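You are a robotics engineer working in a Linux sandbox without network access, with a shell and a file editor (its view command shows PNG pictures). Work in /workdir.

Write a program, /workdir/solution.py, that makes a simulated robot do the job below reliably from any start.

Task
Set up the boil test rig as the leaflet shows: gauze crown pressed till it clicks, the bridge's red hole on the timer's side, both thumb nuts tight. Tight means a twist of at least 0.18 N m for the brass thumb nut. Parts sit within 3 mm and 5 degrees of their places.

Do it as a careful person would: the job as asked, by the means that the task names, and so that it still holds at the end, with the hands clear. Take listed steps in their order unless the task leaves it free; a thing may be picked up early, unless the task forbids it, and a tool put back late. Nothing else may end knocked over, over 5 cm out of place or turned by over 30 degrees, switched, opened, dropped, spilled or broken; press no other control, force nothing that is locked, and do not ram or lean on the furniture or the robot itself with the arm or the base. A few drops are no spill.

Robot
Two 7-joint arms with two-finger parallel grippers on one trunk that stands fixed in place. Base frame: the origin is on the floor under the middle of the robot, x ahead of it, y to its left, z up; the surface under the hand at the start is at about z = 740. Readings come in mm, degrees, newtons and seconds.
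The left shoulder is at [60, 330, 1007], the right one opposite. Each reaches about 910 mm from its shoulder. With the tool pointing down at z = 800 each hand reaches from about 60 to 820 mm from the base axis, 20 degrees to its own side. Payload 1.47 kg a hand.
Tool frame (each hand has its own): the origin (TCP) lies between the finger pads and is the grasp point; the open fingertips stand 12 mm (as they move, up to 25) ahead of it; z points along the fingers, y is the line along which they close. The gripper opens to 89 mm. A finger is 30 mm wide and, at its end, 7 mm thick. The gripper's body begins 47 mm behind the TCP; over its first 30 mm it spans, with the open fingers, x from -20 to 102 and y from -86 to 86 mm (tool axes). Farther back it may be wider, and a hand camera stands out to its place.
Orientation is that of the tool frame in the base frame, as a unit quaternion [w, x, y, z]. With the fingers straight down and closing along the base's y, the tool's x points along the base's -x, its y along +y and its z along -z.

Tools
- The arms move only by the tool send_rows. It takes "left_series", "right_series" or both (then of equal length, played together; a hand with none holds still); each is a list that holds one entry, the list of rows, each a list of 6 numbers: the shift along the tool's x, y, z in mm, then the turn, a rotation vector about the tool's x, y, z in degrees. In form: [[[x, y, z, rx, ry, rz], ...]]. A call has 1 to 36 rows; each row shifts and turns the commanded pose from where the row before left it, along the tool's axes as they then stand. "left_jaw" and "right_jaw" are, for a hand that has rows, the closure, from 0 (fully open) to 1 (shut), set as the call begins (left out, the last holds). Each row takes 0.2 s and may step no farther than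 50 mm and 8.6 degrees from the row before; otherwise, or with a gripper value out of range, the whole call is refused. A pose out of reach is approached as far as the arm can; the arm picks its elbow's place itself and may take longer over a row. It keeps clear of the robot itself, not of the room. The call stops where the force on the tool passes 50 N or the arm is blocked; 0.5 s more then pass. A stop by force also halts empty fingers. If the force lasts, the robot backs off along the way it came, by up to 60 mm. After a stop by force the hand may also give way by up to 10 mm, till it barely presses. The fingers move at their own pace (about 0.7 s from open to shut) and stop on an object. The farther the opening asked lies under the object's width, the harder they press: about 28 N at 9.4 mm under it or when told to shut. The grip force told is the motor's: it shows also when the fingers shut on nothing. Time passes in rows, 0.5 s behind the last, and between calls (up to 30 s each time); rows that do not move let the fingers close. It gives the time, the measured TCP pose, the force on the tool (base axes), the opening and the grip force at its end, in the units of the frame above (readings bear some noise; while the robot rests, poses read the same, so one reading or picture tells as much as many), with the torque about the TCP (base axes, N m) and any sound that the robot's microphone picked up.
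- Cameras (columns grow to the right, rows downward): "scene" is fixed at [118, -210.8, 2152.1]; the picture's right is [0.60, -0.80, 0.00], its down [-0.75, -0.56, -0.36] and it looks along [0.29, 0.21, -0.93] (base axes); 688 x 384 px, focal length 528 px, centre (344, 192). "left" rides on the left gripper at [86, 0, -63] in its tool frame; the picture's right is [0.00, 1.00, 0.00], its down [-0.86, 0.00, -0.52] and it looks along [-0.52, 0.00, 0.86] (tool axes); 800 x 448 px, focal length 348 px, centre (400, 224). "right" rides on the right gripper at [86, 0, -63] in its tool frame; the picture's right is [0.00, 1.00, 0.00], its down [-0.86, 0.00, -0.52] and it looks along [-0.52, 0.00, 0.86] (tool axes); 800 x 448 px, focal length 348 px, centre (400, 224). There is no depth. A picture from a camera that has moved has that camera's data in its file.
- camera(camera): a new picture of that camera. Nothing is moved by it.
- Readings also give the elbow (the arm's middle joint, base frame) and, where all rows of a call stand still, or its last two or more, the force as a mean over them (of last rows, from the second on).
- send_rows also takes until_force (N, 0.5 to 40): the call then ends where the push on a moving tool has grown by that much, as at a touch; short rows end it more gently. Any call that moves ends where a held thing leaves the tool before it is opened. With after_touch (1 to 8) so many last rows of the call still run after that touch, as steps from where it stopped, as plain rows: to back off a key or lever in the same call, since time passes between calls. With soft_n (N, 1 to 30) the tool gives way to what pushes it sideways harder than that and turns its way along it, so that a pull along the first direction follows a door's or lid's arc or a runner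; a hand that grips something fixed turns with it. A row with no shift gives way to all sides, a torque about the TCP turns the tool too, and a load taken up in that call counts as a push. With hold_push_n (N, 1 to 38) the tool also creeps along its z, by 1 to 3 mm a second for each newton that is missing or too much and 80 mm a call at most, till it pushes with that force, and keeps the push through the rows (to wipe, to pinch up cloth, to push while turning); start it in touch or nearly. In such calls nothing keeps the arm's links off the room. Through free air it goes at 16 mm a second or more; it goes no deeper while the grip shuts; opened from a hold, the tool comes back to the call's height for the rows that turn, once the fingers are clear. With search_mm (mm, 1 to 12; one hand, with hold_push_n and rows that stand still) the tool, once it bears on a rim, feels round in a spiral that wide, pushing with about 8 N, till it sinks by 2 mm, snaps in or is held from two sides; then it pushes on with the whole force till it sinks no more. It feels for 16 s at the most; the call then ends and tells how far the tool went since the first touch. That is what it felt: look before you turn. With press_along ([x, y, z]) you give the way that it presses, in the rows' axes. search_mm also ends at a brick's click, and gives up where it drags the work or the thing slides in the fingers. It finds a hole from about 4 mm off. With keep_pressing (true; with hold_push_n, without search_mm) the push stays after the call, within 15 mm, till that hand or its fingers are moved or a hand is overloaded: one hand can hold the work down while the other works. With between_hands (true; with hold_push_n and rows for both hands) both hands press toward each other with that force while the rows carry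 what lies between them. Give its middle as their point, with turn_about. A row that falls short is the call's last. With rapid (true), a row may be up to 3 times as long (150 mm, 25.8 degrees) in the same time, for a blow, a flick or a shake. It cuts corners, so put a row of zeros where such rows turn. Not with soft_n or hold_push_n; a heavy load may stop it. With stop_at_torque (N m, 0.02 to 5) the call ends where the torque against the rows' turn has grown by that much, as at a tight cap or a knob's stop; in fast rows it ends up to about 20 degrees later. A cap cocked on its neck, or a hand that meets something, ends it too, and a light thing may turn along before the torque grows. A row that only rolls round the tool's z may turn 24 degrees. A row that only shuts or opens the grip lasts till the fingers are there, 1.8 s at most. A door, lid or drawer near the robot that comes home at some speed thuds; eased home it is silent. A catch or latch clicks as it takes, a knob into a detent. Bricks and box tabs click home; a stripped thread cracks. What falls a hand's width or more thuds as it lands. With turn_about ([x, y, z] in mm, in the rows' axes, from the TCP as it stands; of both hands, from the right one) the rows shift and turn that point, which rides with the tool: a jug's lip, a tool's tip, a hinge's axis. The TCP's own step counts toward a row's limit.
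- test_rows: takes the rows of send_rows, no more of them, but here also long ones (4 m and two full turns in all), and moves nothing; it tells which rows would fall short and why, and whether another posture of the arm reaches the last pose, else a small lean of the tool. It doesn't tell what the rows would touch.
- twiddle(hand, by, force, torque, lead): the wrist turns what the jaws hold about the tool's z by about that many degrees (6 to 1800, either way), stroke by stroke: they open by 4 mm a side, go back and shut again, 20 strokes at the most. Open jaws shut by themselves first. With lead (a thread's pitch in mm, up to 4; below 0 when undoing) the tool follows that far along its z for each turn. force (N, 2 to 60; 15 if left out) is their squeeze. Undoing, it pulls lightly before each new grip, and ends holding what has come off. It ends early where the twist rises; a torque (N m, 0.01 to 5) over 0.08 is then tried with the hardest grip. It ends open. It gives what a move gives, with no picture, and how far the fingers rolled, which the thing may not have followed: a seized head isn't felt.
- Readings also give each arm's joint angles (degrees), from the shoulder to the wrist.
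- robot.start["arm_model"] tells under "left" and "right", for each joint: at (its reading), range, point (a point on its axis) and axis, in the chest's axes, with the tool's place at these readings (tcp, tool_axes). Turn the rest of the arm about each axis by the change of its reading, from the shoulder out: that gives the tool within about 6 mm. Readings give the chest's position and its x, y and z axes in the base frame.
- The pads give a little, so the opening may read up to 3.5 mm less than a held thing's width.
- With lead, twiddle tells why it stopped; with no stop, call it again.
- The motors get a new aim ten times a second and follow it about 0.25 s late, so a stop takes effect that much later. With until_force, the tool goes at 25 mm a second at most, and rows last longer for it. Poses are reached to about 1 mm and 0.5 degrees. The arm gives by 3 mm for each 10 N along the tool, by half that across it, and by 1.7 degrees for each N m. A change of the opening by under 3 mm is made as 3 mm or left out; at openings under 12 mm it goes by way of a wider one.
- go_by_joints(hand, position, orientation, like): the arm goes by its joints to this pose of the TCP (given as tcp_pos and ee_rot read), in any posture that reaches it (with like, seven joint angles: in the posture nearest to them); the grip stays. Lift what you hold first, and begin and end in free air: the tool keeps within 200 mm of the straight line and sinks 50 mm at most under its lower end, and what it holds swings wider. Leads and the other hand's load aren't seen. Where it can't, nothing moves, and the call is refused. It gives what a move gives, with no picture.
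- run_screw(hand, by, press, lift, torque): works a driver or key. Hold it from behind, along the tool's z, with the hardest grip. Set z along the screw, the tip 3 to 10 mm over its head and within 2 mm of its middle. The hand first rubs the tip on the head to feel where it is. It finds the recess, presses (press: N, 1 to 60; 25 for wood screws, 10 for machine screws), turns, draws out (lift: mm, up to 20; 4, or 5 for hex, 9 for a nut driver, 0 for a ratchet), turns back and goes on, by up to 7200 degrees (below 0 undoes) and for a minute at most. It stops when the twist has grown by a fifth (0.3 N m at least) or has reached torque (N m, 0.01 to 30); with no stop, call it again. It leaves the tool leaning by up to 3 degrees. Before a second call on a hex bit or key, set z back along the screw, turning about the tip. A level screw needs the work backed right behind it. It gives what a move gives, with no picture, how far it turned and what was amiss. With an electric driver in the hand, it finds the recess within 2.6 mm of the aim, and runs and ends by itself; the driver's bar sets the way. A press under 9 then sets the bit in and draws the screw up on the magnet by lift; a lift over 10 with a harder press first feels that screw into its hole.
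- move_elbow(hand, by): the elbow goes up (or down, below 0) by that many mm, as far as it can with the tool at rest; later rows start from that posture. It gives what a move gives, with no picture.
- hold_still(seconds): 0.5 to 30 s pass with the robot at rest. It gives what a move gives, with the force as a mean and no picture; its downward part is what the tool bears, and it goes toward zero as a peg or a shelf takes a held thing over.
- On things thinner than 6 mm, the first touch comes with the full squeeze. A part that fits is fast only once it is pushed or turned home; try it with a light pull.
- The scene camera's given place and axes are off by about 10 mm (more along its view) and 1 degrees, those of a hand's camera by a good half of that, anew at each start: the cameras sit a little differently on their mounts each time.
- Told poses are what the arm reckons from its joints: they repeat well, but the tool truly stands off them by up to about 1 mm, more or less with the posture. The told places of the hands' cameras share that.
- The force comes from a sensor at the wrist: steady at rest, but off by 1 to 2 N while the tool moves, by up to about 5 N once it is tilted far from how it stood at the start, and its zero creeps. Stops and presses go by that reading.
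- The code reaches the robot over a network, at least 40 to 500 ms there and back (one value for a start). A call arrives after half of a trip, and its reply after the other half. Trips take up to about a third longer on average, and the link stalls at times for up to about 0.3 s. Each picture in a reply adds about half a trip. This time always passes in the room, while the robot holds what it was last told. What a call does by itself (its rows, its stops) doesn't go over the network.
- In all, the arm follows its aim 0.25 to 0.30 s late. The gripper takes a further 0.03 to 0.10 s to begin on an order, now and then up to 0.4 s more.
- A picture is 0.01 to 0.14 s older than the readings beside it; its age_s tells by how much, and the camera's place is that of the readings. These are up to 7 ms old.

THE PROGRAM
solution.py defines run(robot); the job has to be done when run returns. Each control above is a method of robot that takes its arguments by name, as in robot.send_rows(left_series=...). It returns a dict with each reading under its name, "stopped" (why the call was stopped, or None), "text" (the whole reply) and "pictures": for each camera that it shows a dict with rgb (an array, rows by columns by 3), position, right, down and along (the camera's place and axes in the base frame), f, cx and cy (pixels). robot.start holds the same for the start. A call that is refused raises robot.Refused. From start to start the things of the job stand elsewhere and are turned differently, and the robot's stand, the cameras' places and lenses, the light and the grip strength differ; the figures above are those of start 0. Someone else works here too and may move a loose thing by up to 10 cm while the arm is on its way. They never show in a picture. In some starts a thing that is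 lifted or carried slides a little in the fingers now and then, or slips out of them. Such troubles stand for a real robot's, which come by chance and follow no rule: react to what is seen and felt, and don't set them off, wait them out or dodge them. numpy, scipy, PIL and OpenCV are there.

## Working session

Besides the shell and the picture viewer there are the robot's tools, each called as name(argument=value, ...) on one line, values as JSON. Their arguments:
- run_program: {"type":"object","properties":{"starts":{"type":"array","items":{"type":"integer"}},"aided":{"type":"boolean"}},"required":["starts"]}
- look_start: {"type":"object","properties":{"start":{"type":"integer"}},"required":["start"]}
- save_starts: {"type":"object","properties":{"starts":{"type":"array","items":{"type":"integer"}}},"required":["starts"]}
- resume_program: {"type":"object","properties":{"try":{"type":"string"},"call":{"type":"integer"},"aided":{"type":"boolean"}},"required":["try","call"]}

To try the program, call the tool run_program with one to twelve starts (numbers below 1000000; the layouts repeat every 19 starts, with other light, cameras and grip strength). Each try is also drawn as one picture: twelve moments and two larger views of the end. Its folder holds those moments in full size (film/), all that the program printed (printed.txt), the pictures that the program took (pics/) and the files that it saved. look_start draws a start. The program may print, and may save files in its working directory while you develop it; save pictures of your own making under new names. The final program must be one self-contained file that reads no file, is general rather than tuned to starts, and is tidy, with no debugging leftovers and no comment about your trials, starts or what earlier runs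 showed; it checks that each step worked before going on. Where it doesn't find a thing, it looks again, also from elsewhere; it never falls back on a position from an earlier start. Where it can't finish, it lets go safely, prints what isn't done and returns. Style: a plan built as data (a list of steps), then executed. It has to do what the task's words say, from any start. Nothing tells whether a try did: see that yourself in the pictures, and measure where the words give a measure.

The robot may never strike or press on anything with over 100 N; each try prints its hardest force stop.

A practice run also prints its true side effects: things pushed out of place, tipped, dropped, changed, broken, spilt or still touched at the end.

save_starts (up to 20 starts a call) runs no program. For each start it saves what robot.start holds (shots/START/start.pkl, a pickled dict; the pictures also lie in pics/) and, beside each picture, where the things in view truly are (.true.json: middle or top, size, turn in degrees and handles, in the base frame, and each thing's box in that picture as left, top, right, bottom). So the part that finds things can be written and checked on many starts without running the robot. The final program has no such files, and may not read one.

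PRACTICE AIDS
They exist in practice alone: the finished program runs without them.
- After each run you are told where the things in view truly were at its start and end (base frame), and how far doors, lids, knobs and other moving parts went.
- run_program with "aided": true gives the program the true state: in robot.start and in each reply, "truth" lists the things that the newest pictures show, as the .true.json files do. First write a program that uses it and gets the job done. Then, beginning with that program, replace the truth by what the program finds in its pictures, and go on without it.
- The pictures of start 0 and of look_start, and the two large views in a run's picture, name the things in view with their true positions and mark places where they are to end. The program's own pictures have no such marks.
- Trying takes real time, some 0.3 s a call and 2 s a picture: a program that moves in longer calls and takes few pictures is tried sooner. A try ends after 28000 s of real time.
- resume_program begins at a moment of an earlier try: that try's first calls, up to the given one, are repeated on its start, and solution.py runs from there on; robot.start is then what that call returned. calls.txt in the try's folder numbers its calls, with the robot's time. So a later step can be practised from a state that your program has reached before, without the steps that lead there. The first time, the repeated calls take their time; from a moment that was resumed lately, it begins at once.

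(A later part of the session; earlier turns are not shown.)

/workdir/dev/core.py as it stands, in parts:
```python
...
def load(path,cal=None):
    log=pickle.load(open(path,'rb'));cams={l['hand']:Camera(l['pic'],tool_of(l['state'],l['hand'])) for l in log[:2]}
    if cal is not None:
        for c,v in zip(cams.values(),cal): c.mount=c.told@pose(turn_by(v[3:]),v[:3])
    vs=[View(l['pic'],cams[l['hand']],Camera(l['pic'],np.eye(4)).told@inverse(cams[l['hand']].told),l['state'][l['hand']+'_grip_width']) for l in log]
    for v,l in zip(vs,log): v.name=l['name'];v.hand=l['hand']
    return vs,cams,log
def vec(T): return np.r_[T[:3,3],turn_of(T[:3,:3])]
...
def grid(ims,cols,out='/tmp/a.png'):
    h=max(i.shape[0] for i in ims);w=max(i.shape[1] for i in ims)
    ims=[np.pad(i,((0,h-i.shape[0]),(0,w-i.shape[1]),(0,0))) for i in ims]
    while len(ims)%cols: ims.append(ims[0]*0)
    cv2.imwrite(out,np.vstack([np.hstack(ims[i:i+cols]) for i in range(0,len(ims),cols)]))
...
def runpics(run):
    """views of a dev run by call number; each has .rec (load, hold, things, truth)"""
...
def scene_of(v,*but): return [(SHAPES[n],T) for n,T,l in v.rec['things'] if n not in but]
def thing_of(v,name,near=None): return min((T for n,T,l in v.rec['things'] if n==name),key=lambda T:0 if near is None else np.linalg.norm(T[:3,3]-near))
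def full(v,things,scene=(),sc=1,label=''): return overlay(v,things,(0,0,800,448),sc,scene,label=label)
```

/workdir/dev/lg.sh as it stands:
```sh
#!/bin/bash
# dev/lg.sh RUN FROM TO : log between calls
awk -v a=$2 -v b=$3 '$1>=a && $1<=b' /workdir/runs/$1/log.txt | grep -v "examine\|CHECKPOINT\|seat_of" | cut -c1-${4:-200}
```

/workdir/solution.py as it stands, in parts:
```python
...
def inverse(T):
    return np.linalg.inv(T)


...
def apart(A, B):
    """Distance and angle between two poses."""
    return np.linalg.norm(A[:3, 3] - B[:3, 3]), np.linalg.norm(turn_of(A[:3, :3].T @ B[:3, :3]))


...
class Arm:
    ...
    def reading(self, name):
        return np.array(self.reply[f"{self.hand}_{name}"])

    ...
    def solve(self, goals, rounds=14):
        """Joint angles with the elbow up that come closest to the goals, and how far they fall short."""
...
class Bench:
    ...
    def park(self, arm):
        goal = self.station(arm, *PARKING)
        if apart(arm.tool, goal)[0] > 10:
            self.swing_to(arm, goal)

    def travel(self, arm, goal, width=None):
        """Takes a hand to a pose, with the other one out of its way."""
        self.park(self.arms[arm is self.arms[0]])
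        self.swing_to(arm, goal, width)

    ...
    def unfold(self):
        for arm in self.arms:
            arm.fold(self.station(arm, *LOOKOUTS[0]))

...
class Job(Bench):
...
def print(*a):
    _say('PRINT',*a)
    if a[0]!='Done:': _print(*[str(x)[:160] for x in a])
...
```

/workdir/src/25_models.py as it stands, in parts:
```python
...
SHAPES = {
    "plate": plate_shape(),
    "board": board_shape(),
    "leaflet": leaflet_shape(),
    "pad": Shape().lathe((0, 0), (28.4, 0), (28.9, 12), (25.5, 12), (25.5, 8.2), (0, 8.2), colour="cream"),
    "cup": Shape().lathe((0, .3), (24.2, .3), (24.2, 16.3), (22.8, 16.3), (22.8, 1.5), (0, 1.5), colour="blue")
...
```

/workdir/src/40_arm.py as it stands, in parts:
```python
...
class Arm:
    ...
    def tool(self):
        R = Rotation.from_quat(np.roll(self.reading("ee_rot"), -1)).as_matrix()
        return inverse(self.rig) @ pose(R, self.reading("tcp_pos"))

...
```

```bash
cd /workdir; dev/lg.sh 014_start4 108 150 210 | tail -22; grep "SWING" runs/014_start10/log.txt | cut -c1-260; grep "PRINT" runs/014_start10/log.txt | cut -c1-100 | head -8
```

```text
 109 < inspect [-0.2 -0. 28.4 -180. 0. 0.1] err[-0.1 -0. 0.4] t0/1 0.34/271 0.35 0.35 0.32 0.33 0.25
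 110 . r until_force=3.0 p [-0.4 0.1 36.6] F [0.1 -0.2 0.6] w 52.1 23.1 stopped in row 8 TOUCH
 110 < lower 0.17 
 111 . r right_jaw=0.26 p [-0.4 0.1 36.5] F [-0.1 -0.1 0.3] w 65.3 0.1
 116 < check <cup [0.3 0.4 14.2] t1> off 0.7 0.5 err[-0.7 0.3 0.3] t1/0 0.44/495 0.45
 116 PRINT Done: burner cup on the pad
 116 > do 'wick in the cu' [301s/451s]
 123 < locate True <wick [-185.7 400.2 -4.8] t18>err[-1.8 -0.5 1.6] t18/18
 123 > take Move(left wick c3.0 w43 p-8 lean12/8 seat) [319s/470s]
 125 support 0.74/116 [-185.4 397.6 -15.3]
 126 . l until_force=5 p [-184.6 407. 20.1] F [-0.2 0.5 -0.3] w 55.7 0.0
 127 . l left_jaw=0.59 p [-184.6 407.2 20.8] F [-0.6 0.8 0.7] w 37.7 2.7
 128 < inspect [1. -1.7 37.3 -86.5 -149.8 -6. ] err[-2. 0. 1.7] t18/18
 129 . l until_force=12 p [-184.6 406.9 50.7] F [-0.2 0.6 -0.7] w 37.7 1.1
 130 < inspect [1. -1.7 37.3 -86.5 -149.8 -6. ] err[-2. -0.3 1.6] t18/19
 130 > insert Move(left wick c3.0 w43 p-8 lean12/8 seat) 'wick in the cu' [334s/487s]
 132 < inspect [1. -1.7 37.3 -86.5 -149.8 -6. ] err[-0.7 0.6 1.5] t0/1
 133 . l until_force=3.0 p [-1.5 1.9 50.6] F [-0.3 0.6 0.7] w 37.7 1.7 stopped in row 12 TOUCH
 133 < lower 3.79 
 134 . l left_jaw=0.37 p [-1.4 1.8 50.6] F [0. 0.5 -0.3] w 56.4 0.2
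 139 < check <wick [0. 0.8 23.5] t0> off 3.1 0.2 err[-0. 0.6 1.9] t0/0 0.52/166 0.62
 139 PRINT wick in the cup: the wick does not show in its seat
 235 SWING FAILED goal [-4.2 1.1 63.5 175.4 -23.1 21.5] at [-11.5 46. 90.4 172.5 -47.3 16.7] J [175.4 -81.6 -90.3 58.4 -89.1 85.5 23.5] want [31.2 58.5 0. 55.3 -4.9 52.9 18.9] time: 702.6 | left_tcp_pos: [703.3, -4.2, 852.8] | left_ee_rot: [0.003, 0.961, -0.26
 302 SWING FAILED goal [0.1 0. 89.7 -20.6 156.8 4. ] at [-6.9 57.8 91.7 -51.8 152.9 -0.4] J [175.3 -82.9 -87.9 63.6 -102.6 90.8 -84. ] want [34.4 57.4 0. 54.2 -20.2 55.4 -120.8] time: 848.2 | left_tcp_pos: [707.8, 7.6, 854.1] | left_ee_rot: [0.161, -0.318, 0.9
 372 SWING FAILED goal [-3.8 2.2 84.2 169.2 -45.3 20.8] at [-7. 44.4 89. 176.2 -20.3 18.2] J [175.7 -82.7 -89. 58.2 -91.8 85.6 41.2] want [30.2 56.4 0. 55.8 -0.1 53.8 0.4] time: 1045.0 | left_tcp_pos: [707.8, -5.8, 851.4] | left_ee_rot: [0.015, 0.988, -0.112, 
 390 SWING FAILED goal [-3.8 2.2 84.2 169.2 -45.3 20.8] at [-6. 40.6 88.4 164.4 -63.7 17. ] J [175.5 -81.4 -92. 56.5 -85.1 82.1 10.1] want [30.2 56.4 0. 55.8 -0.1 53.8 0.4] time: 1091.0 | left_tcp_pos: [708.8, -9.6, 850.8] | left_ee_rot: [0.025, 0.928, -0.358,
 408 SWING FAILED goal [-3.8 2.2 84.2 169.2 -45.3 20.8] at [-7.6 38.7 89.1 164.3 -63.9 17.2] J [175.5 -82.3 -90.2 56.7 -86.7 83.1 10.2] want [30.2 56.4 0. 55.8 -0.1 53.8 0.4] time: 1136.3 | left_tcp_pos: [707.2, -11.5, 851.5] | left_ee_rot: [0.025, 0.928, -0.3
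 454 SWING FAILED goal [-3.8 2.2 84.2 169.2 -45.3 20.8] at [-6.8 41.5 88.6 164.3 -64.8 17. ] J [175.3 -80.9 -92.7 57. -84.4 81.8 9.6] want [30.2 56.4 0. 55.8 -0.1 53.8 0.4] time: 1273.3 | left_tcp_pos: [708.0, -8.7, 851.0] | left_ee_rot: [0.022, 0.926, -0.363,
 472 SWING FAILED goal [-3.8 2.2 84.2 169.2 -45.3 20.8] at [-6.8 41.8 87.3 164.1 -65. 17.2] J [175.1 -82.2 -90.6 57.2 -86.5 82.8 9.4] want [30.2 56.4 0. 55.8 -0.1 53.8 0.4] time: 1316.4 | left_tcp_pos: [708.0, -8.4, 849.7] | left_ee_rot: [0.023, 0.926, -0.365,
 490 SWING FAILED goal [-3.8 2.2 84.2 169.2 -45.3 20.8] at [-8. 37.4 88.3 164.3 -63.1 17.7] J [175.2 -83. -89.1 57.5 -88. 83.1 11.2] want [30.2 56.4 0. 55.8 -0.1 53.8 0.4] time: 1360.5 | left_tcp_pos: [706.8, -12.8, 850.7] | left_ee_rot: [0.027, 0.929, -0.355,
 536 SWING FAILED goal [-3.8 2.2 84.2 169.2 -45.3 20.8] at [-12.8 45.8 88.2 177.2 -10.6 16.4] J [175.6 -82.6 -88.8 58.6 -91.5 86.9 47.8] want [30.2 56.4 0. 55.8 -0.1 53.8 0.4] time: 1485.8 | left_tcp_pos: [702.0, -4.4, 850.6] | left_ee_rot: [0.015, 0.994, -0.0
 554 SWING FAILED goal [-3.8 2.2 84.2 169.2 -45.3 20.8] at [-7.1 40. 88.4 164.5 -63.4 17.5] J [175. -82.5 -90. 57.4 -87.1 82.8 10.8] want [30.2 56.4 0. 55.8 -0.1 53.8 0.4] time: 1532.7 | left_tcp_pos: [707.7, -10.2, 850.8] | left_ee_rot: [0.025, 0.929, -0.356,
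 220 PRINT Done: heat pad in the inner ring
 235 PRINT burner cup on the pad: the left hand did not get where it was sent
 262 PRINT Done: burner cup on the pad
 276 PRINT wick in the cup: the wick slipped out of the fingers
 288 PRINT wick in the cup: the fingers did not get round the wick
 302 PRINT wick in the cup: the left hand did not get where it was sent
 357 PRINT Done: wick in the cup
 372 PRINT gauze crown clicked onto the cup: the left hand did not get where it was sent
```

```bash
cd /workdir; cat > /tmp/t.py <<'E'
exec(open('/workdir/dev/core.py').read())
d=runpics('014_start0');sh=SHAPES['screen']
ims=[full(d[n],[(sh,d[n].tool@d[n].rec['hold'])],label=str(n),sc=.8) for n in (273,278)]
ims+=[full(d[n],[(sh,thing_of(d[n],'screen',np.zeros(3)))],scene_of(d[n],'screen'),label=str(n),sc=.8) for n in (286,288)]
grid(ims,2)
E
OMP_NUM_THREADS=1 python3 /tmp/t.py
```

```text
(no output)
```

View /tmp/a.png

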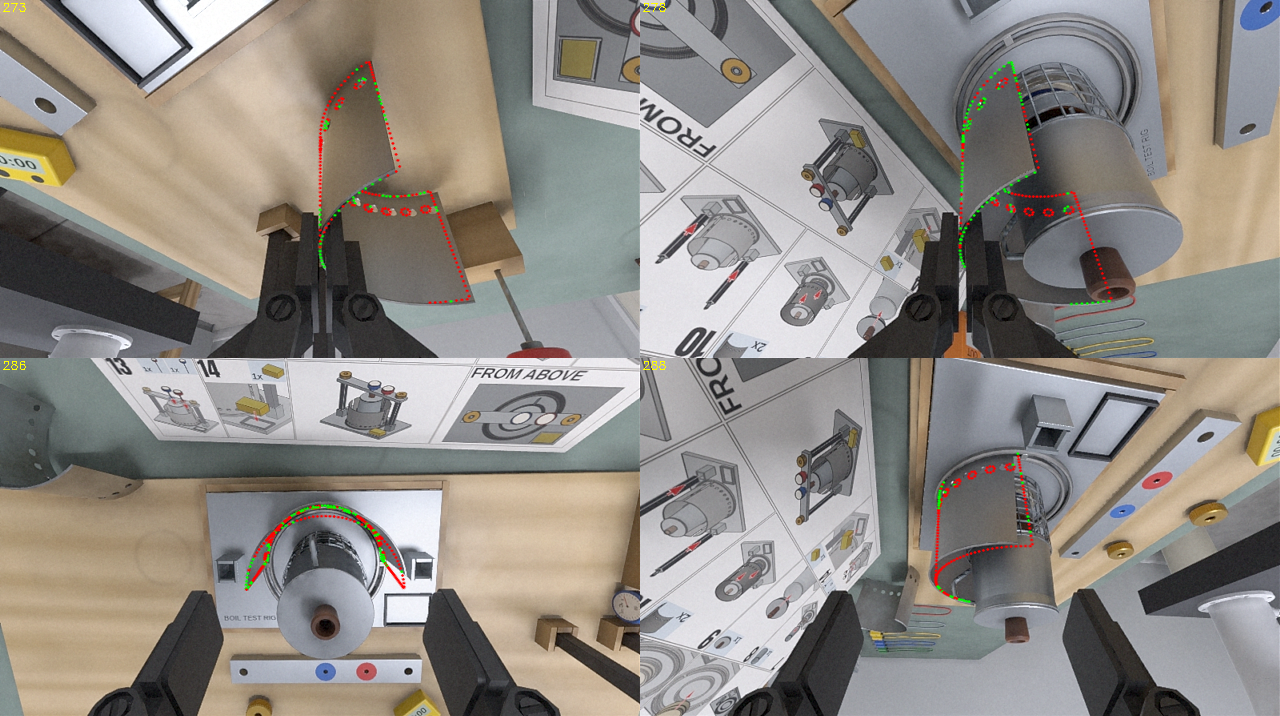

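```bash
cd /workdir; awk '$1>=60 && $1<=302' runs/014_start10/log.txt | grep -v "seat_of\|CHECK" | cut -c1-190 | head -90
```

```text
  75 < examine ([-196.9 -138.6 42.2 18.3 -161.2 -2.3] 0.09) 
  87 < examine ([-208.3 -132.3 47. 76.4 -158.4 4.4] 0.10) 
 115 < examine ([-222. -136.5 45.8 -172. 45.7 -18.2] 0.11) 
 123 < examine ([26.7 615.9 32.4 115.4 -121.7 13.7] 0.12) 
 129 < examine ([-84.8 370.6 -10.4 0. 0. -95.1] 0.33) 
 129 < locate True <stand [-84.8 370.6 23.2] t0>err[1.6 -0.1 -0.7] t0/0
 135 < examine ([-173.6 103.5 -29.9 65.6 -74.6 74.3] 0.22) 
 148 < examine ([-173.7 -97.5 -37. -62.9 -83.8 -77.2] 0.19) 
 177 < examine ([-169.8 78.7 -12. 68. -70.6 71.1] 0.21) 
 184 < examine ([105.8 -128.4 -16.7 -8.6 0.4 -93.2] 0.46) 
 184 < locate True <screen [108.2 -162.9 29.9] t8>err[0.5 0.9 0.2] t8/8
 184 < survey True 
 184 <bridge [-129.4 -0.3 -5. ] t0> <post [-84.9 -325. 69.5] t0> <post [-84.5 -255.1 69.5] t0> <timer [-52.5 -194.8 -1.6] t0> <nut [-204.9 103.7 -1.7] t0> <nut [-239.4 -14.6 -10.6] t52> <cup
 184 > do 'heat pad in th' [582s/774s]
 191 < examine ([-190. 199.9 -10. 0. -0. 5.9] 0.20) 
 203 < examine ([-142.3 171.8 -10. 0. 0. -177.1] 0.44) 
 203 < locate True <pad [-142.3 171.8 -3.8] t0>err[1. 0.2 0.2] t0/0
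 203 > take Move(right pad c2.4 w58 p-4 lean4/4 seat) [625s/820s]
 206 support 0.51/262 [-143.2 172.1 -10. ]
 207 . r until_force=5 p [-143.2 170.4 18.2] F [0.1 0. 0.2] w 70.8 0.0
 208 . r right_jaw=0.46 p [-143.2 170.3 18.4] F [0.1 0.1 0.5] w 58.0 25.2
 209 < inspect [0.4 1.3 28.5 107.8 -140.5 3.5] err[0.4 0.2 0.1] t0/0 0.43/257 0.43 0.43 0.45 0.32 0.20
 210 . r until_force=12 p [-142.4 170.2 48.4] F [0.1 0. -0.1] w 58.0 24.9
 211 < inspect [0.4 1.3 28.5 107.8 -140.5 3.5] err[0.2 0.1 0.1] t0/0 0.42/257 0.43 0.43 0.44 0.21 0.27
 211 > insert Move(right pad c2.4 w58 p-4 lean4/4 seat) 'heat pad in th' [647s/842s]
 213 < inspect [0.4 1.3 28.5 107.8 -140.5 3.5] err[0. 0.3 -0.2] t1/0 0.47/257 0.47 0.47 0.38 0.39 0.28
 214 . r until_force=3.0 p [-1.2 -0.7 28.2] F [0. -0.2 0.9] w 58.0 25.0 stopped in row 8 TOUCH
 214 < lower -0.31 
 215 . r right_jaw=0.2 p [-1.2 -0.6 28.1] F [0.1 -0.1 0.4] w 70.8 0.1
 220 < check <pad [-0.1 0. 6. ] t0> off 0.2 0.3 err[0.1 0.4 0.1] t0/0 0.55/504 0.55
 220 PRINT Done: heat pad in the inner ring
 220 > do 'burner cup on ' [663s/863s]
 227 < examine ([-181.4 273.4 -10.3 -0. 0. -5.2] 0.47) 
 227 < locate True <cup [-181.4 273.4 -3.7] t0>err[0.9 0.8 0.2] t0/0
 227 > take Move(left cup c3.0 w52 p-14 lean14/14 seat) [681s/883s]
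 229 support 0.48/277 [-181. 273.9 -10.3]
 230 . l until_force=5 p [-178.2 277. 18.9] F [0.4 0.2 -0.4] w 66.1 0.1
 231 . l left_jaw=0.52 p [-178.2 277.1 19.2] F [0.3 0.2 0. ] w 52.1 25.2
 232 < inspect [2.3 3.7 29.5 83.9 -145.1 10.1] err[1.5 0.9 -0.7] t0/0 0.46/273 0.46 0.38 0.30 0.29 0.28
 233 . l until_force=12 p [-178.2 277. 49.5] F [0.2 0.1 -0.8] w 52.1 25.4
 234 < inspect [2.3 3.7 29.5 83.9 -145.1 10.1] err[1.5 0.8 -0.4] t0/0 0.45/273 0.46 0.46 0.30 0.34 0.46
 234 > insert Move(left cup c3.0 w52 p-14 lean14/14 seat) 'burner cup on ' [697s/902s]
 235 . l p [-11.5 46. 90.4] F [-0.1 0.1 0.3] w 52.1 25.5 left hand out of reach, approached as far as the arm can: row 18 (row 18: joint 1 at its end (1 is at the shoulder); short by 8.0 mm 
 235 SWING FAILED goal [-4.2 1.1 63.5 175.4 -23.1 21.5] at [-11.5 46. 90.4 172.5 -47.3 16.7] J [175.4 -81.6 -90.3 58.4 -89.1 85.5 23.5] want [31.2 58.5 0. 55.3 -4.9 52.9 18.9] time: 702.6 | 
 235 PRINT burner cup on the pad: the left hand did not get where it was sent
 235 > lay left [-160.1 185.7 19.2 -119.9 -120. -14.8] 52.10 [703s/909s]
 237 . l until_force=3.0 p [-159.9 185.7 18. ] F [-0.6 -0.7 0.5] w 51.5 24.8 stopped in row 14 TOUCH
 237 < lower 4.79 
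 238 . l left_jaw=0.27 p [-159.9 185.7 18. ] F [-0.5 -0.6 -0.1] w 64.7 0.1
 245 < examine ([-159.9 188.3 -10.3 -0. -0. -175.9] 0.46) 
 245 < locate True <cup [-159.9 188.3 -3.7] t0>err[0.4 0.7 0.2] t0/0
 245 > take Move(right cup c2.4 w52 p-4 lean4/4 seat) [724s/939s]
 248 support 0.47/273 [-160.6 188.1 -10.3]
 249 . r until_force=5 p [-160.5 186.2 19.8] F [0.1 -0.1 0.1] w 66.1 0.1
 250 . r right_jaw=0.52 p [-160.9 186.5 19.8] F [-0.1 0.1 0.5] w 52.9 25.1
 251 < inspect [0.5 1.5 29.9 107.5 -140.1 3.8] err[-0.2 0.3 -0.6] t0/0 0.43/271 0.46 0.32 0.41 0.27 0.25
 252 . r until_force=12 p [-160.6 186.2 50.4] F [0. -0.2 0.2] w 52.9 24.9
 253 < inspect [0.5 1.5 29.9 107.5 -140.1 3.8] err[0.1 0.1 -0. ] t0/0 0.42/271 0.46 0.35 0.42 0.33 0.30
 253 > insert Move(right cup c2.4 w52 p-4 lean4/4 seat) 'burner cup on ' [746s/965s]
 255 < inspect [0.5 1.5 29.9 107.5 -140.1 3.8] err[-0.1 -0.3 -0.2] t0/0 0.37/271 0.40 0.37 0.41 0.28 0.33
 256 . r until_force=3.0 p [-1.3 0.1 37.6] F [0. -0.1 0.7] w 52.9 24.8 stopped in row 8 TOUCH
 256 < lower -0.34 
 257 . r right_jaw=0.26 p [-1.4 -0.1 37.5] F [-0.1 -0.2 0.2] w 65.5 0.0
 262 < check <cup [0.3 0.9 15. ] t1> off 1.1 0.7 err[0.5 0.2 0.9] t1/0 0.48/496 0.48
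 262 PRINT Done: burner cup on the pad
 262 > do 'wick in the cu' [762s/986s]
 269 < examine ([-237.4 348.4 -14.4 0.9 -23.7 1. ] 0.49) 
 269 < locate True <wick [-241.8 348.2 -4.3] t24>err[1.6 1.7 -0. ] t24/24
 269 > take Move(left wick c5.0 w43 p22 lean7/22 seat) [781s/1003s]
 271 support 0.57/99 [-237.5 348.3 -14.4]
 272 . l until_force=5 p [-253.6 347.9 21. ] F [0. 0.1 0.1] w 55.7 0.1
 273 . l left_jaw=0.59 p [-253.7 347.9 21.9] F [-0.5 0.2 2.1] w 37.5 2.1
 274 < inspect [-0.4 0.1 39.7 -172.5 22.7 33.5] err[1.5 1.7 -0. ] t24/25
 275 . l until_force=12 p [-253.3 348.3 51.7] F [-0.2 0. 0. ] w 39.5 0.3
 276 < inspect [-0.4 0.1 39.7 -172.5 22.7 33.5] err[0.9 1.1 -0.2] t24/24
 276 PRINT wick in the cup: the wick slipped out of the fingers
 282 < examine ([-238.3 347. -14.7 -2. -23.2 9. ] 0.50) 
 282 < locate True <wick [-242.6 347. -4.6] t23>err[0.8 0.5 -0.4] t23/24
 282 > take Move(left wick c5.0 w43 p22 lean2/22 seat) [804s/1030s]
 284 support 0.63/99 [-238.1 347.4 -14.7]
 285 . l until_force=5 p [-253.5 347. 21.1] F [0.4 -0.1 -0.2] w 56.0 0.1
 286 . l left_jaw=0.59 p [-253.6 348. 20.3] F [0. -0.1 -0.2] w 46.5 0.1
 287 . l left_jaw=0.37 p [-253.6 347.4 21.5] F [0.3 0. -0.1] w 56.0 0.0
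 288 PRINT wick in the cup: the fingers did not get round the wick
 294 < examine ([-237.8 347. -14.6 -1.6 -23.4 6. ] 0.51) 
 294 < locate True <wick [-242.1 347.1 -4.5] t23>err[1.3 1.5 -0.2] t23/24
 294 > take Move(left wick c5.0 w43 p22 lean3/22 seat) [830s/1058s]
 296 support 0.61/99 [-238.1 347. -14.6]
 297 . l until_force=5 p [-253.8 346.8 20.6] F [-0.1 -0.1 0. ] w 56.0 0.2
 298 . l left_jaw=0.59 p [-254.1 347.1 21. ] F [-0.2 -0.5 0.1] w 37.5 1.7
```

```bash
cd /workdir; cat > /tmp/exp.py <<'E'
import pickle
np.set_printoptions(precision=0,suppress=True,linewidth=200)
def run(robot):
    job=Job(robot);job.unfold();arm=job.arms[1]
    recs=[r for r in pickle.load(open('/workdir/runs/014_start10/pics.pkl','rb')) if r['n']<230]
    arm.rig=recs[-1]['rig'];last='left'
    for r in recs:
        if r['hand']=='left':
            goal=inverse(arm.rig)@r['rig']@r['tool']
            if goal[2,3]<100 and r['n']>60: continue
            if last!='left': job.park(arm);print('park',arm.reading('joint angles'))
            job.travel(arm,goal);J=arm.reading('joint angles')
            print(r['n'],J,arm.solve(goal[None],30)[0][0],arm.reading('elbow'))
            if FIX and abs(J[2])>20:
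                t=arm.reply['time'];arm.reply=robot.move_elbow(hand='left',by=200);print('   elbow',arm.reading('joint angles'),arm.reading('elbow'),arm.reply['time']-t,apart(arm.tool,goal))
        last=r['hand']
E
cat src/[1-6]*.py /tmp/exp.py > solution.py; echo "FIX=False" >> solution.py
```

```text
(no output)
```

run_program(starts=[10], aided=true)

```text
start 10: the program ran to its end; ended at 176 s after 46 calls; force stops 0; side effects: none; picture: runs/015_start10/film.png
truly, at the start (base frame, mm): cream heat pad middle [525.0, 150.0, 758.0], turned 92.0 degrees; blue burner cup middle [533.0, 223.0, 760.0], turned -90.0 degrees; black felt wick middle [472.0, 297.0, 758.0], turned -123.0 degrees; tall mesh pot stand middle [629.0, 321.0, 784.0], turned -8.0 degrees; tapered test pot middle [498.0, -193.0, 781.0], turned 150.0 degrees; vented test pot lid middle [543.0, -403.0, 764.0], turned -78.0 degrees; half windscreen middle [752.0, 206.0, 794.0], turned 50.0 degrees; half windscreen middle [823.0, -207.0, 790.0], turned 177.0 degrees; square post middle [630.0, -305.0, 831.0], turned -90.0 degrees; square post middle [630.0, -375.0, 831.0], turned -90.0 degrees; thermometer bridge middle [585.0, -50.0, 757.0], turned -90.0 degrees; blue dial thermometer middle [686.0, -331.0, 769.0], turned -149.0 degrees; red dial thermometer middle [772.0, -390.0, 810.0], turned -90.0 degrees; yellow timer middle [662.0, -245.0, 761.0], turned 141.0 degrees; gauze crown middle [635.0, 197.0, 760.0], turned -73.0 degrees; brass thumb nut middle [509.0, 53.0, 759.0], turned -4.0 degrees
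truly, at the end (base frame, mm): cream heat pad middle [525.0, 150.0, 758.0], turned 92.0 degrees; blue burner cup middle [533.0, 223.0, 760.0], turned -90.0 degrees; black felt wick middle [472.0, 297.0, 758.0], turned -123.0 degrees; tall mesh pot stand middle [606.0, 279.0, 784.0], turned -5.0 degrees; tapered test pot middle [498.0, -193.0, 781.0], turned 150.0 degrees; vented test pot lid middle [543.0, -403.0, 764.0], turned -78.0 degrees; half windscreen middle [752.0, 206.0, 794.0], turned 50.0 degrees; half windscreen middle [823.0, -207.0, 790.0], turned 177.0 degrees; square post middle [630.0, -305.0, 831.0], turned -90.0 degrees; square post middle [630.0, -375.0, 831.0], turned -90.0 degrees; thermometer bridge middle [585.0, -50.0, 757.0], turned -90.0 degrees; blue dial thermometer middle [689.0, -329.0, 769.0], turned -149.0 degrees; red dial thermometer middle [772.0, -390.0, 810.0], turned -90.0 degrees; yellow timer middle [662.0, -245.0, 761.0], turned 141.0 degrees; gauze crown middle [635.0, 197.0, 760.0], turned -73.0 degrees; brass thumb nut middle [509.0, 53.0, 759.0], turned -4.0 degrees
 1275.]
102 [  13.   51.  -17.   35.   19.  103. -146.] [   7.   50.    0.   37.    6.  101. -142.] [ 317.  288. 1151.]
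104 [ 23.  39. -28.  61.  32.  82. -83.] [  7.  36.   0.  62.  14.  78. -76.] [ 273.  268. 1205.]
106 [ 70.  -7. -45. 122. -18.  46.  35.] [ 23.  -5.   0. 122. -11.  45.  29.] [  94.  343. 1302.]
108 [ 39.  50. -51.  52.  21.  91.  87.] [ 16.  42.   0.  51. -15.  90. 102.] [ 275.  207. 1172.]
park [  28.  -52.  -44.  129.  -34.   93. -115.]
118 [ 137.  -54. -126.   72.  -55.   70. -106.] [ -11.   41.    0.   75.  -11.   56. -126.] [ 276.  475. 1152.]
123 [ 151.  -52. -144.   64.  -50.   72.   91.] [ -9.  47.   0.  66. -21.  62.  80.] [ 300.  428. 1153.]
125 [ 152.  -31. -133.   99.  -46.   68.  117.] [ 10.  23.   0. 101. -24.  58. 103.] [ 238.  382. 1240.]
127 [ 126.  -50. -123.   85.  -14.   71.   80.] [-15.  36.   0.  84.  26.  74.  55.] [ 240.  501. 1171.]
129 [ 160.  -54. -118.   78.  -65.   98.  -37.] [ 17.  37.   0.  82. -26.  76. -54.] [ 313.  375. 1157.]
131 [ 162.  -56. -101.   89.  -53.   77.  -15.] [ 34.  25.   0.  92.   4.  59. -47.] [ 311.  356. 1165.]
133 [ 168.  -63. -119.   60.  -24.   88.   76.] [17. 48.  0. 60. 23. 88. 53.] [ 336.  342. 1118.]
135 [ 152.  -25. -120.  112.  -16.   48.  139.] [ 27.  13.   0. 113.  13.  47. 118.] [ 210.  359. 1262.]
137 [ 138.  -24. -112.   96.  -12.   71.  107.] [14. 12.  0. 96. 13. 72. 91.] [ 196.  387. 1266.]
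139 [148. -36. -94.  95. -43.  65.  20.] [34.  9.  0. 98.  2. 54. -7.] [ 235.  377. 1243.]
141 [170. -36. -88. 114. -63.  84. -58.] [ 66.   4.   0. 118. -32.  60. -77.] [ 237.  309. 1245.]
park [ 59. -82. -44. 126. -52. 119. -92.]
162 [ 126.  -67.  -76.   86.  -47.  111. -105.] [   1.   15.    0.   90.   10.   92. -150.] [ 258.  515. 1131.]
164 [ 170.  -65.  -96.   30.  -64.  114. -125.] [   7.   51.    0.   35.    6.  102. -142.] [ 334.  326. 1124.]
166 [151. -65. -92.  58. -56.  92. -48.] [  6.  37.   0.  61.  15.  78. -76.] [ 318.  413. 1131.]
168 [116. -42. -74. 118. -59.  68.  61.] [ 23.  -5.   0. 123. -11.  44.  30.] [ 187.  475. 1234.]
170 [ 174.  -52. -125.   48.  -54.  102.  115.] [ 16.  42.   0.  50. -15.  91. 102.] [ 312.  314. 1164.]
park [ 61. -83. -44. 125. -53. 121. -90.]
193 [ 127.  -37. -108.   98.  -24.   74.   84.] [ 4. 17.  0. 99. 12. 71. 59.] [ 215.  450. 1231.]
195 [ 175.  -57. -108.   64.  -54.  102.   -6.] [ 31.  37.   0.  67.  -6.  87. -28.] [ 317.  302. 1154.]
197 [152. -46. -83. 125. -69.  90. -44.] [ 53.   1.   0. 129. -34.  57. -67.] [ 266.  382. 1215.]
```

```bash
cd /workdir; cat src/[1-6]*.py /tmp/exp.py > solution.py; echo "FIX=True" >> solution.py; sed -i "s/print(r\['n'\],J,arm.solve(goal\[None\],30)\[0\]\[0\],arm.reading('elbow'))/print(r['n'],J[:3],arm.solve(goal[None],30)[0][0][:2],end='')/; s/print('   elbow',arm.reading('joint angles'),arm.reading('elbow'),arm.reply\['time'\]-t,apart(arm.tool,goal))/print(' elbow',arm.reading('joint angles')[:3],'%.1fs %.1f %.1f'%(arm.reply['time']-t,*apart(arm.tool,goal)),arm.reply['stopped'] or '',end='')/; s/^        last=r\['hand'\]/            print()\n        last=r['hand']/" solution.py; tail -12 solution.py
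```

```text
    for r in recs:
        if r['hand']=='left':
            goal=inverse(arm.rig)@r['rig']@r['tool']
            if goal[2,3]<100 and r['n']>60: continue
            if last!='left': job.park(arm);print('park',arm.reading('joint angles'))
            job.travel(arm,goal);J=arm.reading('joint angles')
            print(r['n'],J[:3],arm.solve(goal[None],30)[0][0][:2],end='')
            if FIX and abs(J[2])>20:
                t=arm.reply['time'];arm.reply=robot.move_elbow(hand='left',by=200);print(' elbow',arm.reading('joint angles')[:3],'%.1fs %.1f %.1f'%(arm.reply['time']-t,*apart(arm.tool,goal)),arm.reply['stopped'] or '',end='')
            print()
        last=r['hand']
FIX=True
```

run_program(starts=[10], aided=true)

```text
start 10: the program ran to its end; ended at 195 s after 61 calls; force stops 0; side effects: none; picture: runs/016_start10/film.png
truly, at the start (base frame, mm): cream heat pad middle [525.0, 150.0, 758.0], turned 92.0 degrees; blue burner cup middle [533.0, 223.0, 760.0], turned -90.0 degrees; black felt wick middle [472.0, 297.0, 758.0], turned -123.0 degrees; tall mesh pot stand middle [629.0, 321.0, 784.0], turned -8.0 degrees; tapered test pot middle [498.0, -193.0, 781.0], turned 150.0 degrees; vented test pot lid middle [543.0, -403.0, 764.0], turned -78.0 degrees; half windscreen middle [752.0, 206.0, 794.0], turned 50.0 degrees; half windscreen middle [823.0, -207.0, 790.0], turned 177.0 degrees; square post middle [630.0, -305.0, 831.0], turned -90.0 degrees; square post middle [630.0, -375.0, 831.0], turned -90.0 degrees; thermometer bridge middle [585.0, -50.0, 757.0], turned -90.0 degrees; blue dial thermometer middle [686.0, -331.0, 769.0], turned -149.0 degrees; red dial thermometer middle [772.0, -390.0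, 810.0], turned -90.0 degrees; yellow timer middle [662.0, -245.0, 761.0], turned 141.0 degrees; gauze crown middle [635.0, 197.0, 760.0], turned -73.0 degrees; brass thumb nut middle [509.0, 53.0, 759.0], turned -4.0 degrees
truly, at the end (base frame, mm): cream heat pad middle [525.0, 150.0, 758.0], turned 92.0 degrees; blue burner cup middle [533.0, 223.0, 760.0], turned -90.0 degrees; black felt wick middle [472.0, 297.0, 758.0], turned -123.0 degrees; tall mesh pot stand middle [629.0, 321.0, 784.0], turned -8.0 degrees; tapered test pot middle [498.0, -193.0, 781.0], turned 150.0 degrees; vented test pot lid middle [543.0, -403.0, 764.0], turned -78.0 degrees; half windscreen middle [752.0, 206.0, 794.0], turned 50.0 degrees; half windscreen middle [823.0, -207.0, 790.0], turned 177.0 degrees; square post middle [630.0, -305.0, 831.0], turned -90.0 degrees; square post middle [630.0, -375.0, 831.0], turned -90.0 degrees; thermometer bridge middle [585.0, -50.0, 757.0], turned -90.0 degrees; blue dial thermometer middle [686.0, -331.0, 769.0], turned -149.0 degrees; red dial thermometer middle [772.0, -390.0, 810.0], turned -90.0 degrees; yellow timer middle [662.0, -245.0, 761.0], turned 141.0 degrees; gauze crown middle [635.0, 197.0, 760.0], turned -73.0 degrees; brass thumb nut middle [509.0, 53.0, 759.0], turned -4.0 degrees
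park [ -12.  -35.  -22.  132.  -12.   81. -138.]
38 [ 16. -18.  -2.] [ 13. -18.]
40 [28. 56.  4.] [30. 58.]
42 [31. 60. -4.] [29. 59.]
44 [ 33.  60. -14.] [29. 58.]
46 [ 36.  59. -24.] [29. 59.] elbow [ 36.  59. -24.] 1.0s 0.7 0.4 
48 [ 37.  67. -22.] [30. 65.] elbow [32. 66. -4.] 1.5s 0.5 0.3 
50 [28. 65.  7.] [30. 65.]
52 [21. 67. 27.] [30. 65.] elbow [23. 66. 21.] 1.3s 0.7 0.3 
54 [27. 65. 10.] [30. 66.]
60 [-14.  15.  18.] [ 1. 14.]
62 [ 2. 53. 17.] [ 7. 52.]
64 [ 0. 36. 10.] [ 6. 36.]
66 [19. -5.  4.] [23. -5.]
68 [20. 42. -7.] [16. 42.]
park [ -11.  -35.  -22.  132.  -13.   81. -138.]
100 [ 11.  16. -11.] [ 1. 15.]
102 [10. 49. -8.] [ 7. 50.]
104 [ 18.  37. -18.] [ 7. 36.]
106 [ 54.  -6. -30.] [23. -5.] elbow [ 54.  -6. -30.] 1.0s 1.2 0.3 
108 [ 35.  46. -39.] [16. 42.] elbow [ 30.  44. -29.] 1.3s 0.9 0.3 
park [   8.  -41.  -35.  131.  -22.   84. -128.]
118 [ 12.  46. -34.] [-11.  41.] elbow [-7. 41. -6.] 1.5s 0.9 0.2 
123 [ 17.  56. -46.] [-9. 47.] elbow [ -1.  48. -14.] 1.6s 1.7 0.2 
125 [ 22.  23. -14.] [10. 23.]
127 [-13.  36.  -3.] [-15.  36.]
129 [ 9. 38. 11.] [17. 37.]
131 [11. 28. 29.] [34. 25.] elbow [27. 25.  8.] 1.4s 1.6 0.4 
133 [20. 48. -5.] [17. 48.]
135 [ 44.  14. -19.] [27. 13.]
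137 [ 33.  12. -21.] [14. 12.] elbow [ 33.  12. -21.] 1.1s 0.8 0.4 
139 [37.  9. -4.] [34.  9.]
141 [52.  4. 14.] [66.  4.]
park [   7.  -40.  -34.  131.  -22.   84. -129.]
162 [ 29.  17. -33.] [ 1. 15.] elbow [ 29.  17. -33.] 1.1s 1.0 0.3 
164 [ 15.  54. -27.] [ 7. 51.] elbow [ 15.  54. -27.] 1.6s 0.6 0.5 
166 [ 27.  41. -37.] [ 6. 37.] elbow [ 23.  39. -29.] 1.2s 0.5 0.4 
168 [ 66.  -7. -42.] [23. -5.] elbow [ 66.  -7. -42.] 1.1s 0.2 0.2 
170 [ 37.  48. -46.] [16. 42.] elbow [ 23.  42. -13.] 1.5s 8.7 0.9 
park [  -7.  -35.  -25.  131.  -15.   82. -136.]
193 [ 5. 17. -1.] [ 4. 17.]
195 [20. 38. 18.] [31. 37.]
197 [23.  1. 30.] [53.  1.] elbow [23.  1. 30.] 1.0s 0.5 0.3
```

```bash
cd /workdir; grep -n "PRINT\|check" runs/014_start13/log.txt | grep -v Done | cut -c1-150; grep -B7 "did not get round" runs/014_start13/log.txt | grep -v examine | cut -c1-190; dev/lg.sh 014_start0 326 340 190
```

```text
32: 102 < check <pad [-0.8 -0.2 6. ] t0> off 0.9 0.1 err[-0.2 -1.2 -0.5] t0/0 0.61/500 0.61
51: 124 < check <cup [-0.5 -0.4 15.7] t2> off 1.3 1.6 err[0.2 -0.5 1.1] t2/0 0.50/518 0.51
83: 163 < check <wick [0.1 -0.5 21.9] t1> off 1.5 0.5 err[-0.2 -0.5 -0.4] t1/0 0.63/165 0.63
106: 190 < check <crown [-0.3 -0.1 32. ] t1> off 0.4 0.7 err[-0.6 -1.1 -0.3] t1/0 0.57/350 0.57
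125: 212 < check <stand [-0.5 -0.6 33.9] t0> off 0.8 0.2 err[-0.8 -0.6 -0.5] t0/0 0.55/883 0.58
144: 236 < check <pot [0.1 -0.3 82.2] t0> off 0.8 0.5 err[-0.4 -1.3 0.5] t0/0 0.62/634 0.62
163: 260 < check <lid [-0.5 -0.7 115.6] t1> off 1.1 0.6 err[0.2 -0.7 0.8] t1/0 0.55/333 0.55
182: 283 < check <screen [39.2 -0.9 43.6] t0> off 1.2 0.1 err[-0.8 -1. -0. ] t0/0 0.58/431 0.60
202: 309 < check <screen [-38.3 -0.5 43.1] t1> off 0.7 0.7 err[0. -0.5 -0.6] t1/0 0.60/470 0.61
229: 337 < check <post [0.1 95.4 78.9] t0> off 0.7 0.5 err[-0.2 0.4 -1.4] t0/0 0.70/385 0.70
240: 348 PRINT right post in its socket: the fingers did not get round the post
248: 359 PRINT right post in its socket: the fingers did not get round the post
264: 382 < check <post [0.5 -94.3 78.8] t0> off 1.6 0.7 err[0.1 0.6 -1.5] t0/0 0.60/401 0.60
283: 405 < check <bridge [-0.4 -1.1 145.4] t1> off 0.7 1.2 err[-0.7 -0.5 -0. ] t1/0 0.71/862 0.71
306: 433 < check <nut [0.4 95.1 157.9] t1> off 0.7 1.1 err[179.2 -17.9 159.8] t1/0 0.58/191 0.17
329: 461 < check <nut [0.1 -94.9 158.1] t1> off 0.3 0.6 err[-1.3 -1.1 0. ] t1/0 0.49/193 0.22
348: 484 < check <blue [-0.7 0.7 156.6] t0> off 2.6 0.5 err[-0.3 -0.4 -0.1] t0/0 0.51/247 0.69
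372: 512 < check <red [-0.2 -47.6 154.2] t1> off 2.6 0.7 err[-0.6 -1.2 -0.4] t1/0 0.64/275 0.64
391: 535 < check <timer [-52.3 -90.4 9.3] t0> off 0.9 0.7 err[0.4 -0.4 0. ] t0/0 0.69/368 0.69
 343 < locate True <post [-84.9 -324.8 69.5] t0>err[-0.3 0.1 -0.8] t0/0
 343 > take Move(right post c0.2 w14 p0 lean0/0 seat) [792s/1021s]
 345 support 0.43/182 [-85.8 -323.9 -10. ]
 346 . r until_force=5 p [-84.9 -324.2 156.5] F [0.3 -0.5 3.7] w 29.3 0.9 stopped in row 5 TOUCH
 347 . r right_jaw=0.7 p [-85.7 -324. 156.9] F [0.7 -0.6 3.7] w 29.3 1.0
 348 . r p [-85.5 -324.2 160.9] F [0.5 -0.1 3.3] w 28.8 0.2
 348 PRINT right post in its socket: the fingers did not get round the post
 354 < locate True <post [-85.1 -324.9 69.5] t0>err[-0.5 0.1 -0.8] t0/0
 354 > take Move(right post c0.2 w14 p0 lean0/0 seat) [817s/1055s]
 356 support 0.32/252 [-84.5 -325.9 -10. ]
 357 . r until_force=5 p [-84.2 -324.8 158.9] F [0.3 0.2 3.7] w 29.3 1.9 stopped in row 5 TOUCH
 358 . r right_jaw=0.7 p [-84.8 -325. 159.2] F [0.4 1.1 3.9] w 28.4 0.5
 359 . r p [-85.9 -325.5 160.1] F [0.2 0.1 3.1] w 28.4 0.3
 359 PRINT right post in its socket: the fingers did not get round the post
 331 < locate True <post [-85.3 -255.1 69.5] t0>err[-0.5 -0.4 -1. ] t0/0
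 331 > take Move(right post c3.0 w14 p-22 lean22/22 seat) [760s/1019s]
 333 support 0.60/185 [-85.1 -255.5 -10. ]
 334 . r until_force=5 p [-84.8 -253.2 121. ] F [-0.7 -0.6 -0.5] w 26.4 0.0
 335 . r right_jaw=0.96 p [-85. -252.8 120.8] F [-1.1 -0.5 -0.3] w 14.0 28.0
 336 < inspect [0.1 -3.3 130.8 -115.4 -115.4 -22. ] err[-0.1 -1.6 -0.9] t0/0 0.47/119 0.49 0.49 0.55 0.53 0.48
 337 . r until_force=12 p [-84.9 -253.2 166.2] F [-0.9 -0.6 -1.4] w 14.0 27.7
 338 < inspect [-0. -2. 131.6 -115.5 -115.3 -21.8] err[-0. 0.4 -2.4] t0/0 0.45/144 0.70 0.60 0.60 0.62 0.67
 338 > insert Move(right post c3.0 w14 p-22 lean22/22 seat) 'left post in i' [775s/1038s]
 340 < inspect [-0. -2. 131.6 -115.5 -115.3 -21.8] err[-0.1 0.1 -1. ] t1/0 0.71/144 0.73 0.72 0.63 0.66 0.66
```

```bash
cd /workdir; cat > /tmp/t.py <<'E'
exec(open('/workdir/dev/core.py').read())
d=runpics('014_start13');sh=SHAPES['post']
ims=[full(d[n],[(sh,thing_of(d[n],'post',np.array([-85,-325,0])))],label=str(n),sc=.8) for n in (343,345,356)]
for n in (343,345,356): print(vec(d[n].tool),d[n].width)
d=runpics('014_start0');ims+=[full(d[322],[(sh,thing_of(d[322],'post',np.array([-85,-255,0])))],sc=.8)];print(vec(d[322].tool),d[322].width)
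grid(ims,2)
E
OMP_NUM_THREADS=1 python3 /tmp/t.py; sed -n '344,349p' runs/014_start13/calls.txt
```

```text
[ -95.62 -265.55  193.49  109.5   130.61  -11.48] 88.9
[ -84.9  -325.85  163.29 -179.66   -0.38    0.  ] 28.4
[ -83.7  -324.65  163.59  179.77   -0.16    0.72] 27.9
[ -85.64 -236.23  159.69  119.63 -111.38   22.96] 28.4
344 797.9 s send_rows
345 798.1 s camera
346 800.0 s send_rows
347 801.0 s send_rows
348 802.0 s send_rows
349 803.9 s send_rows
```

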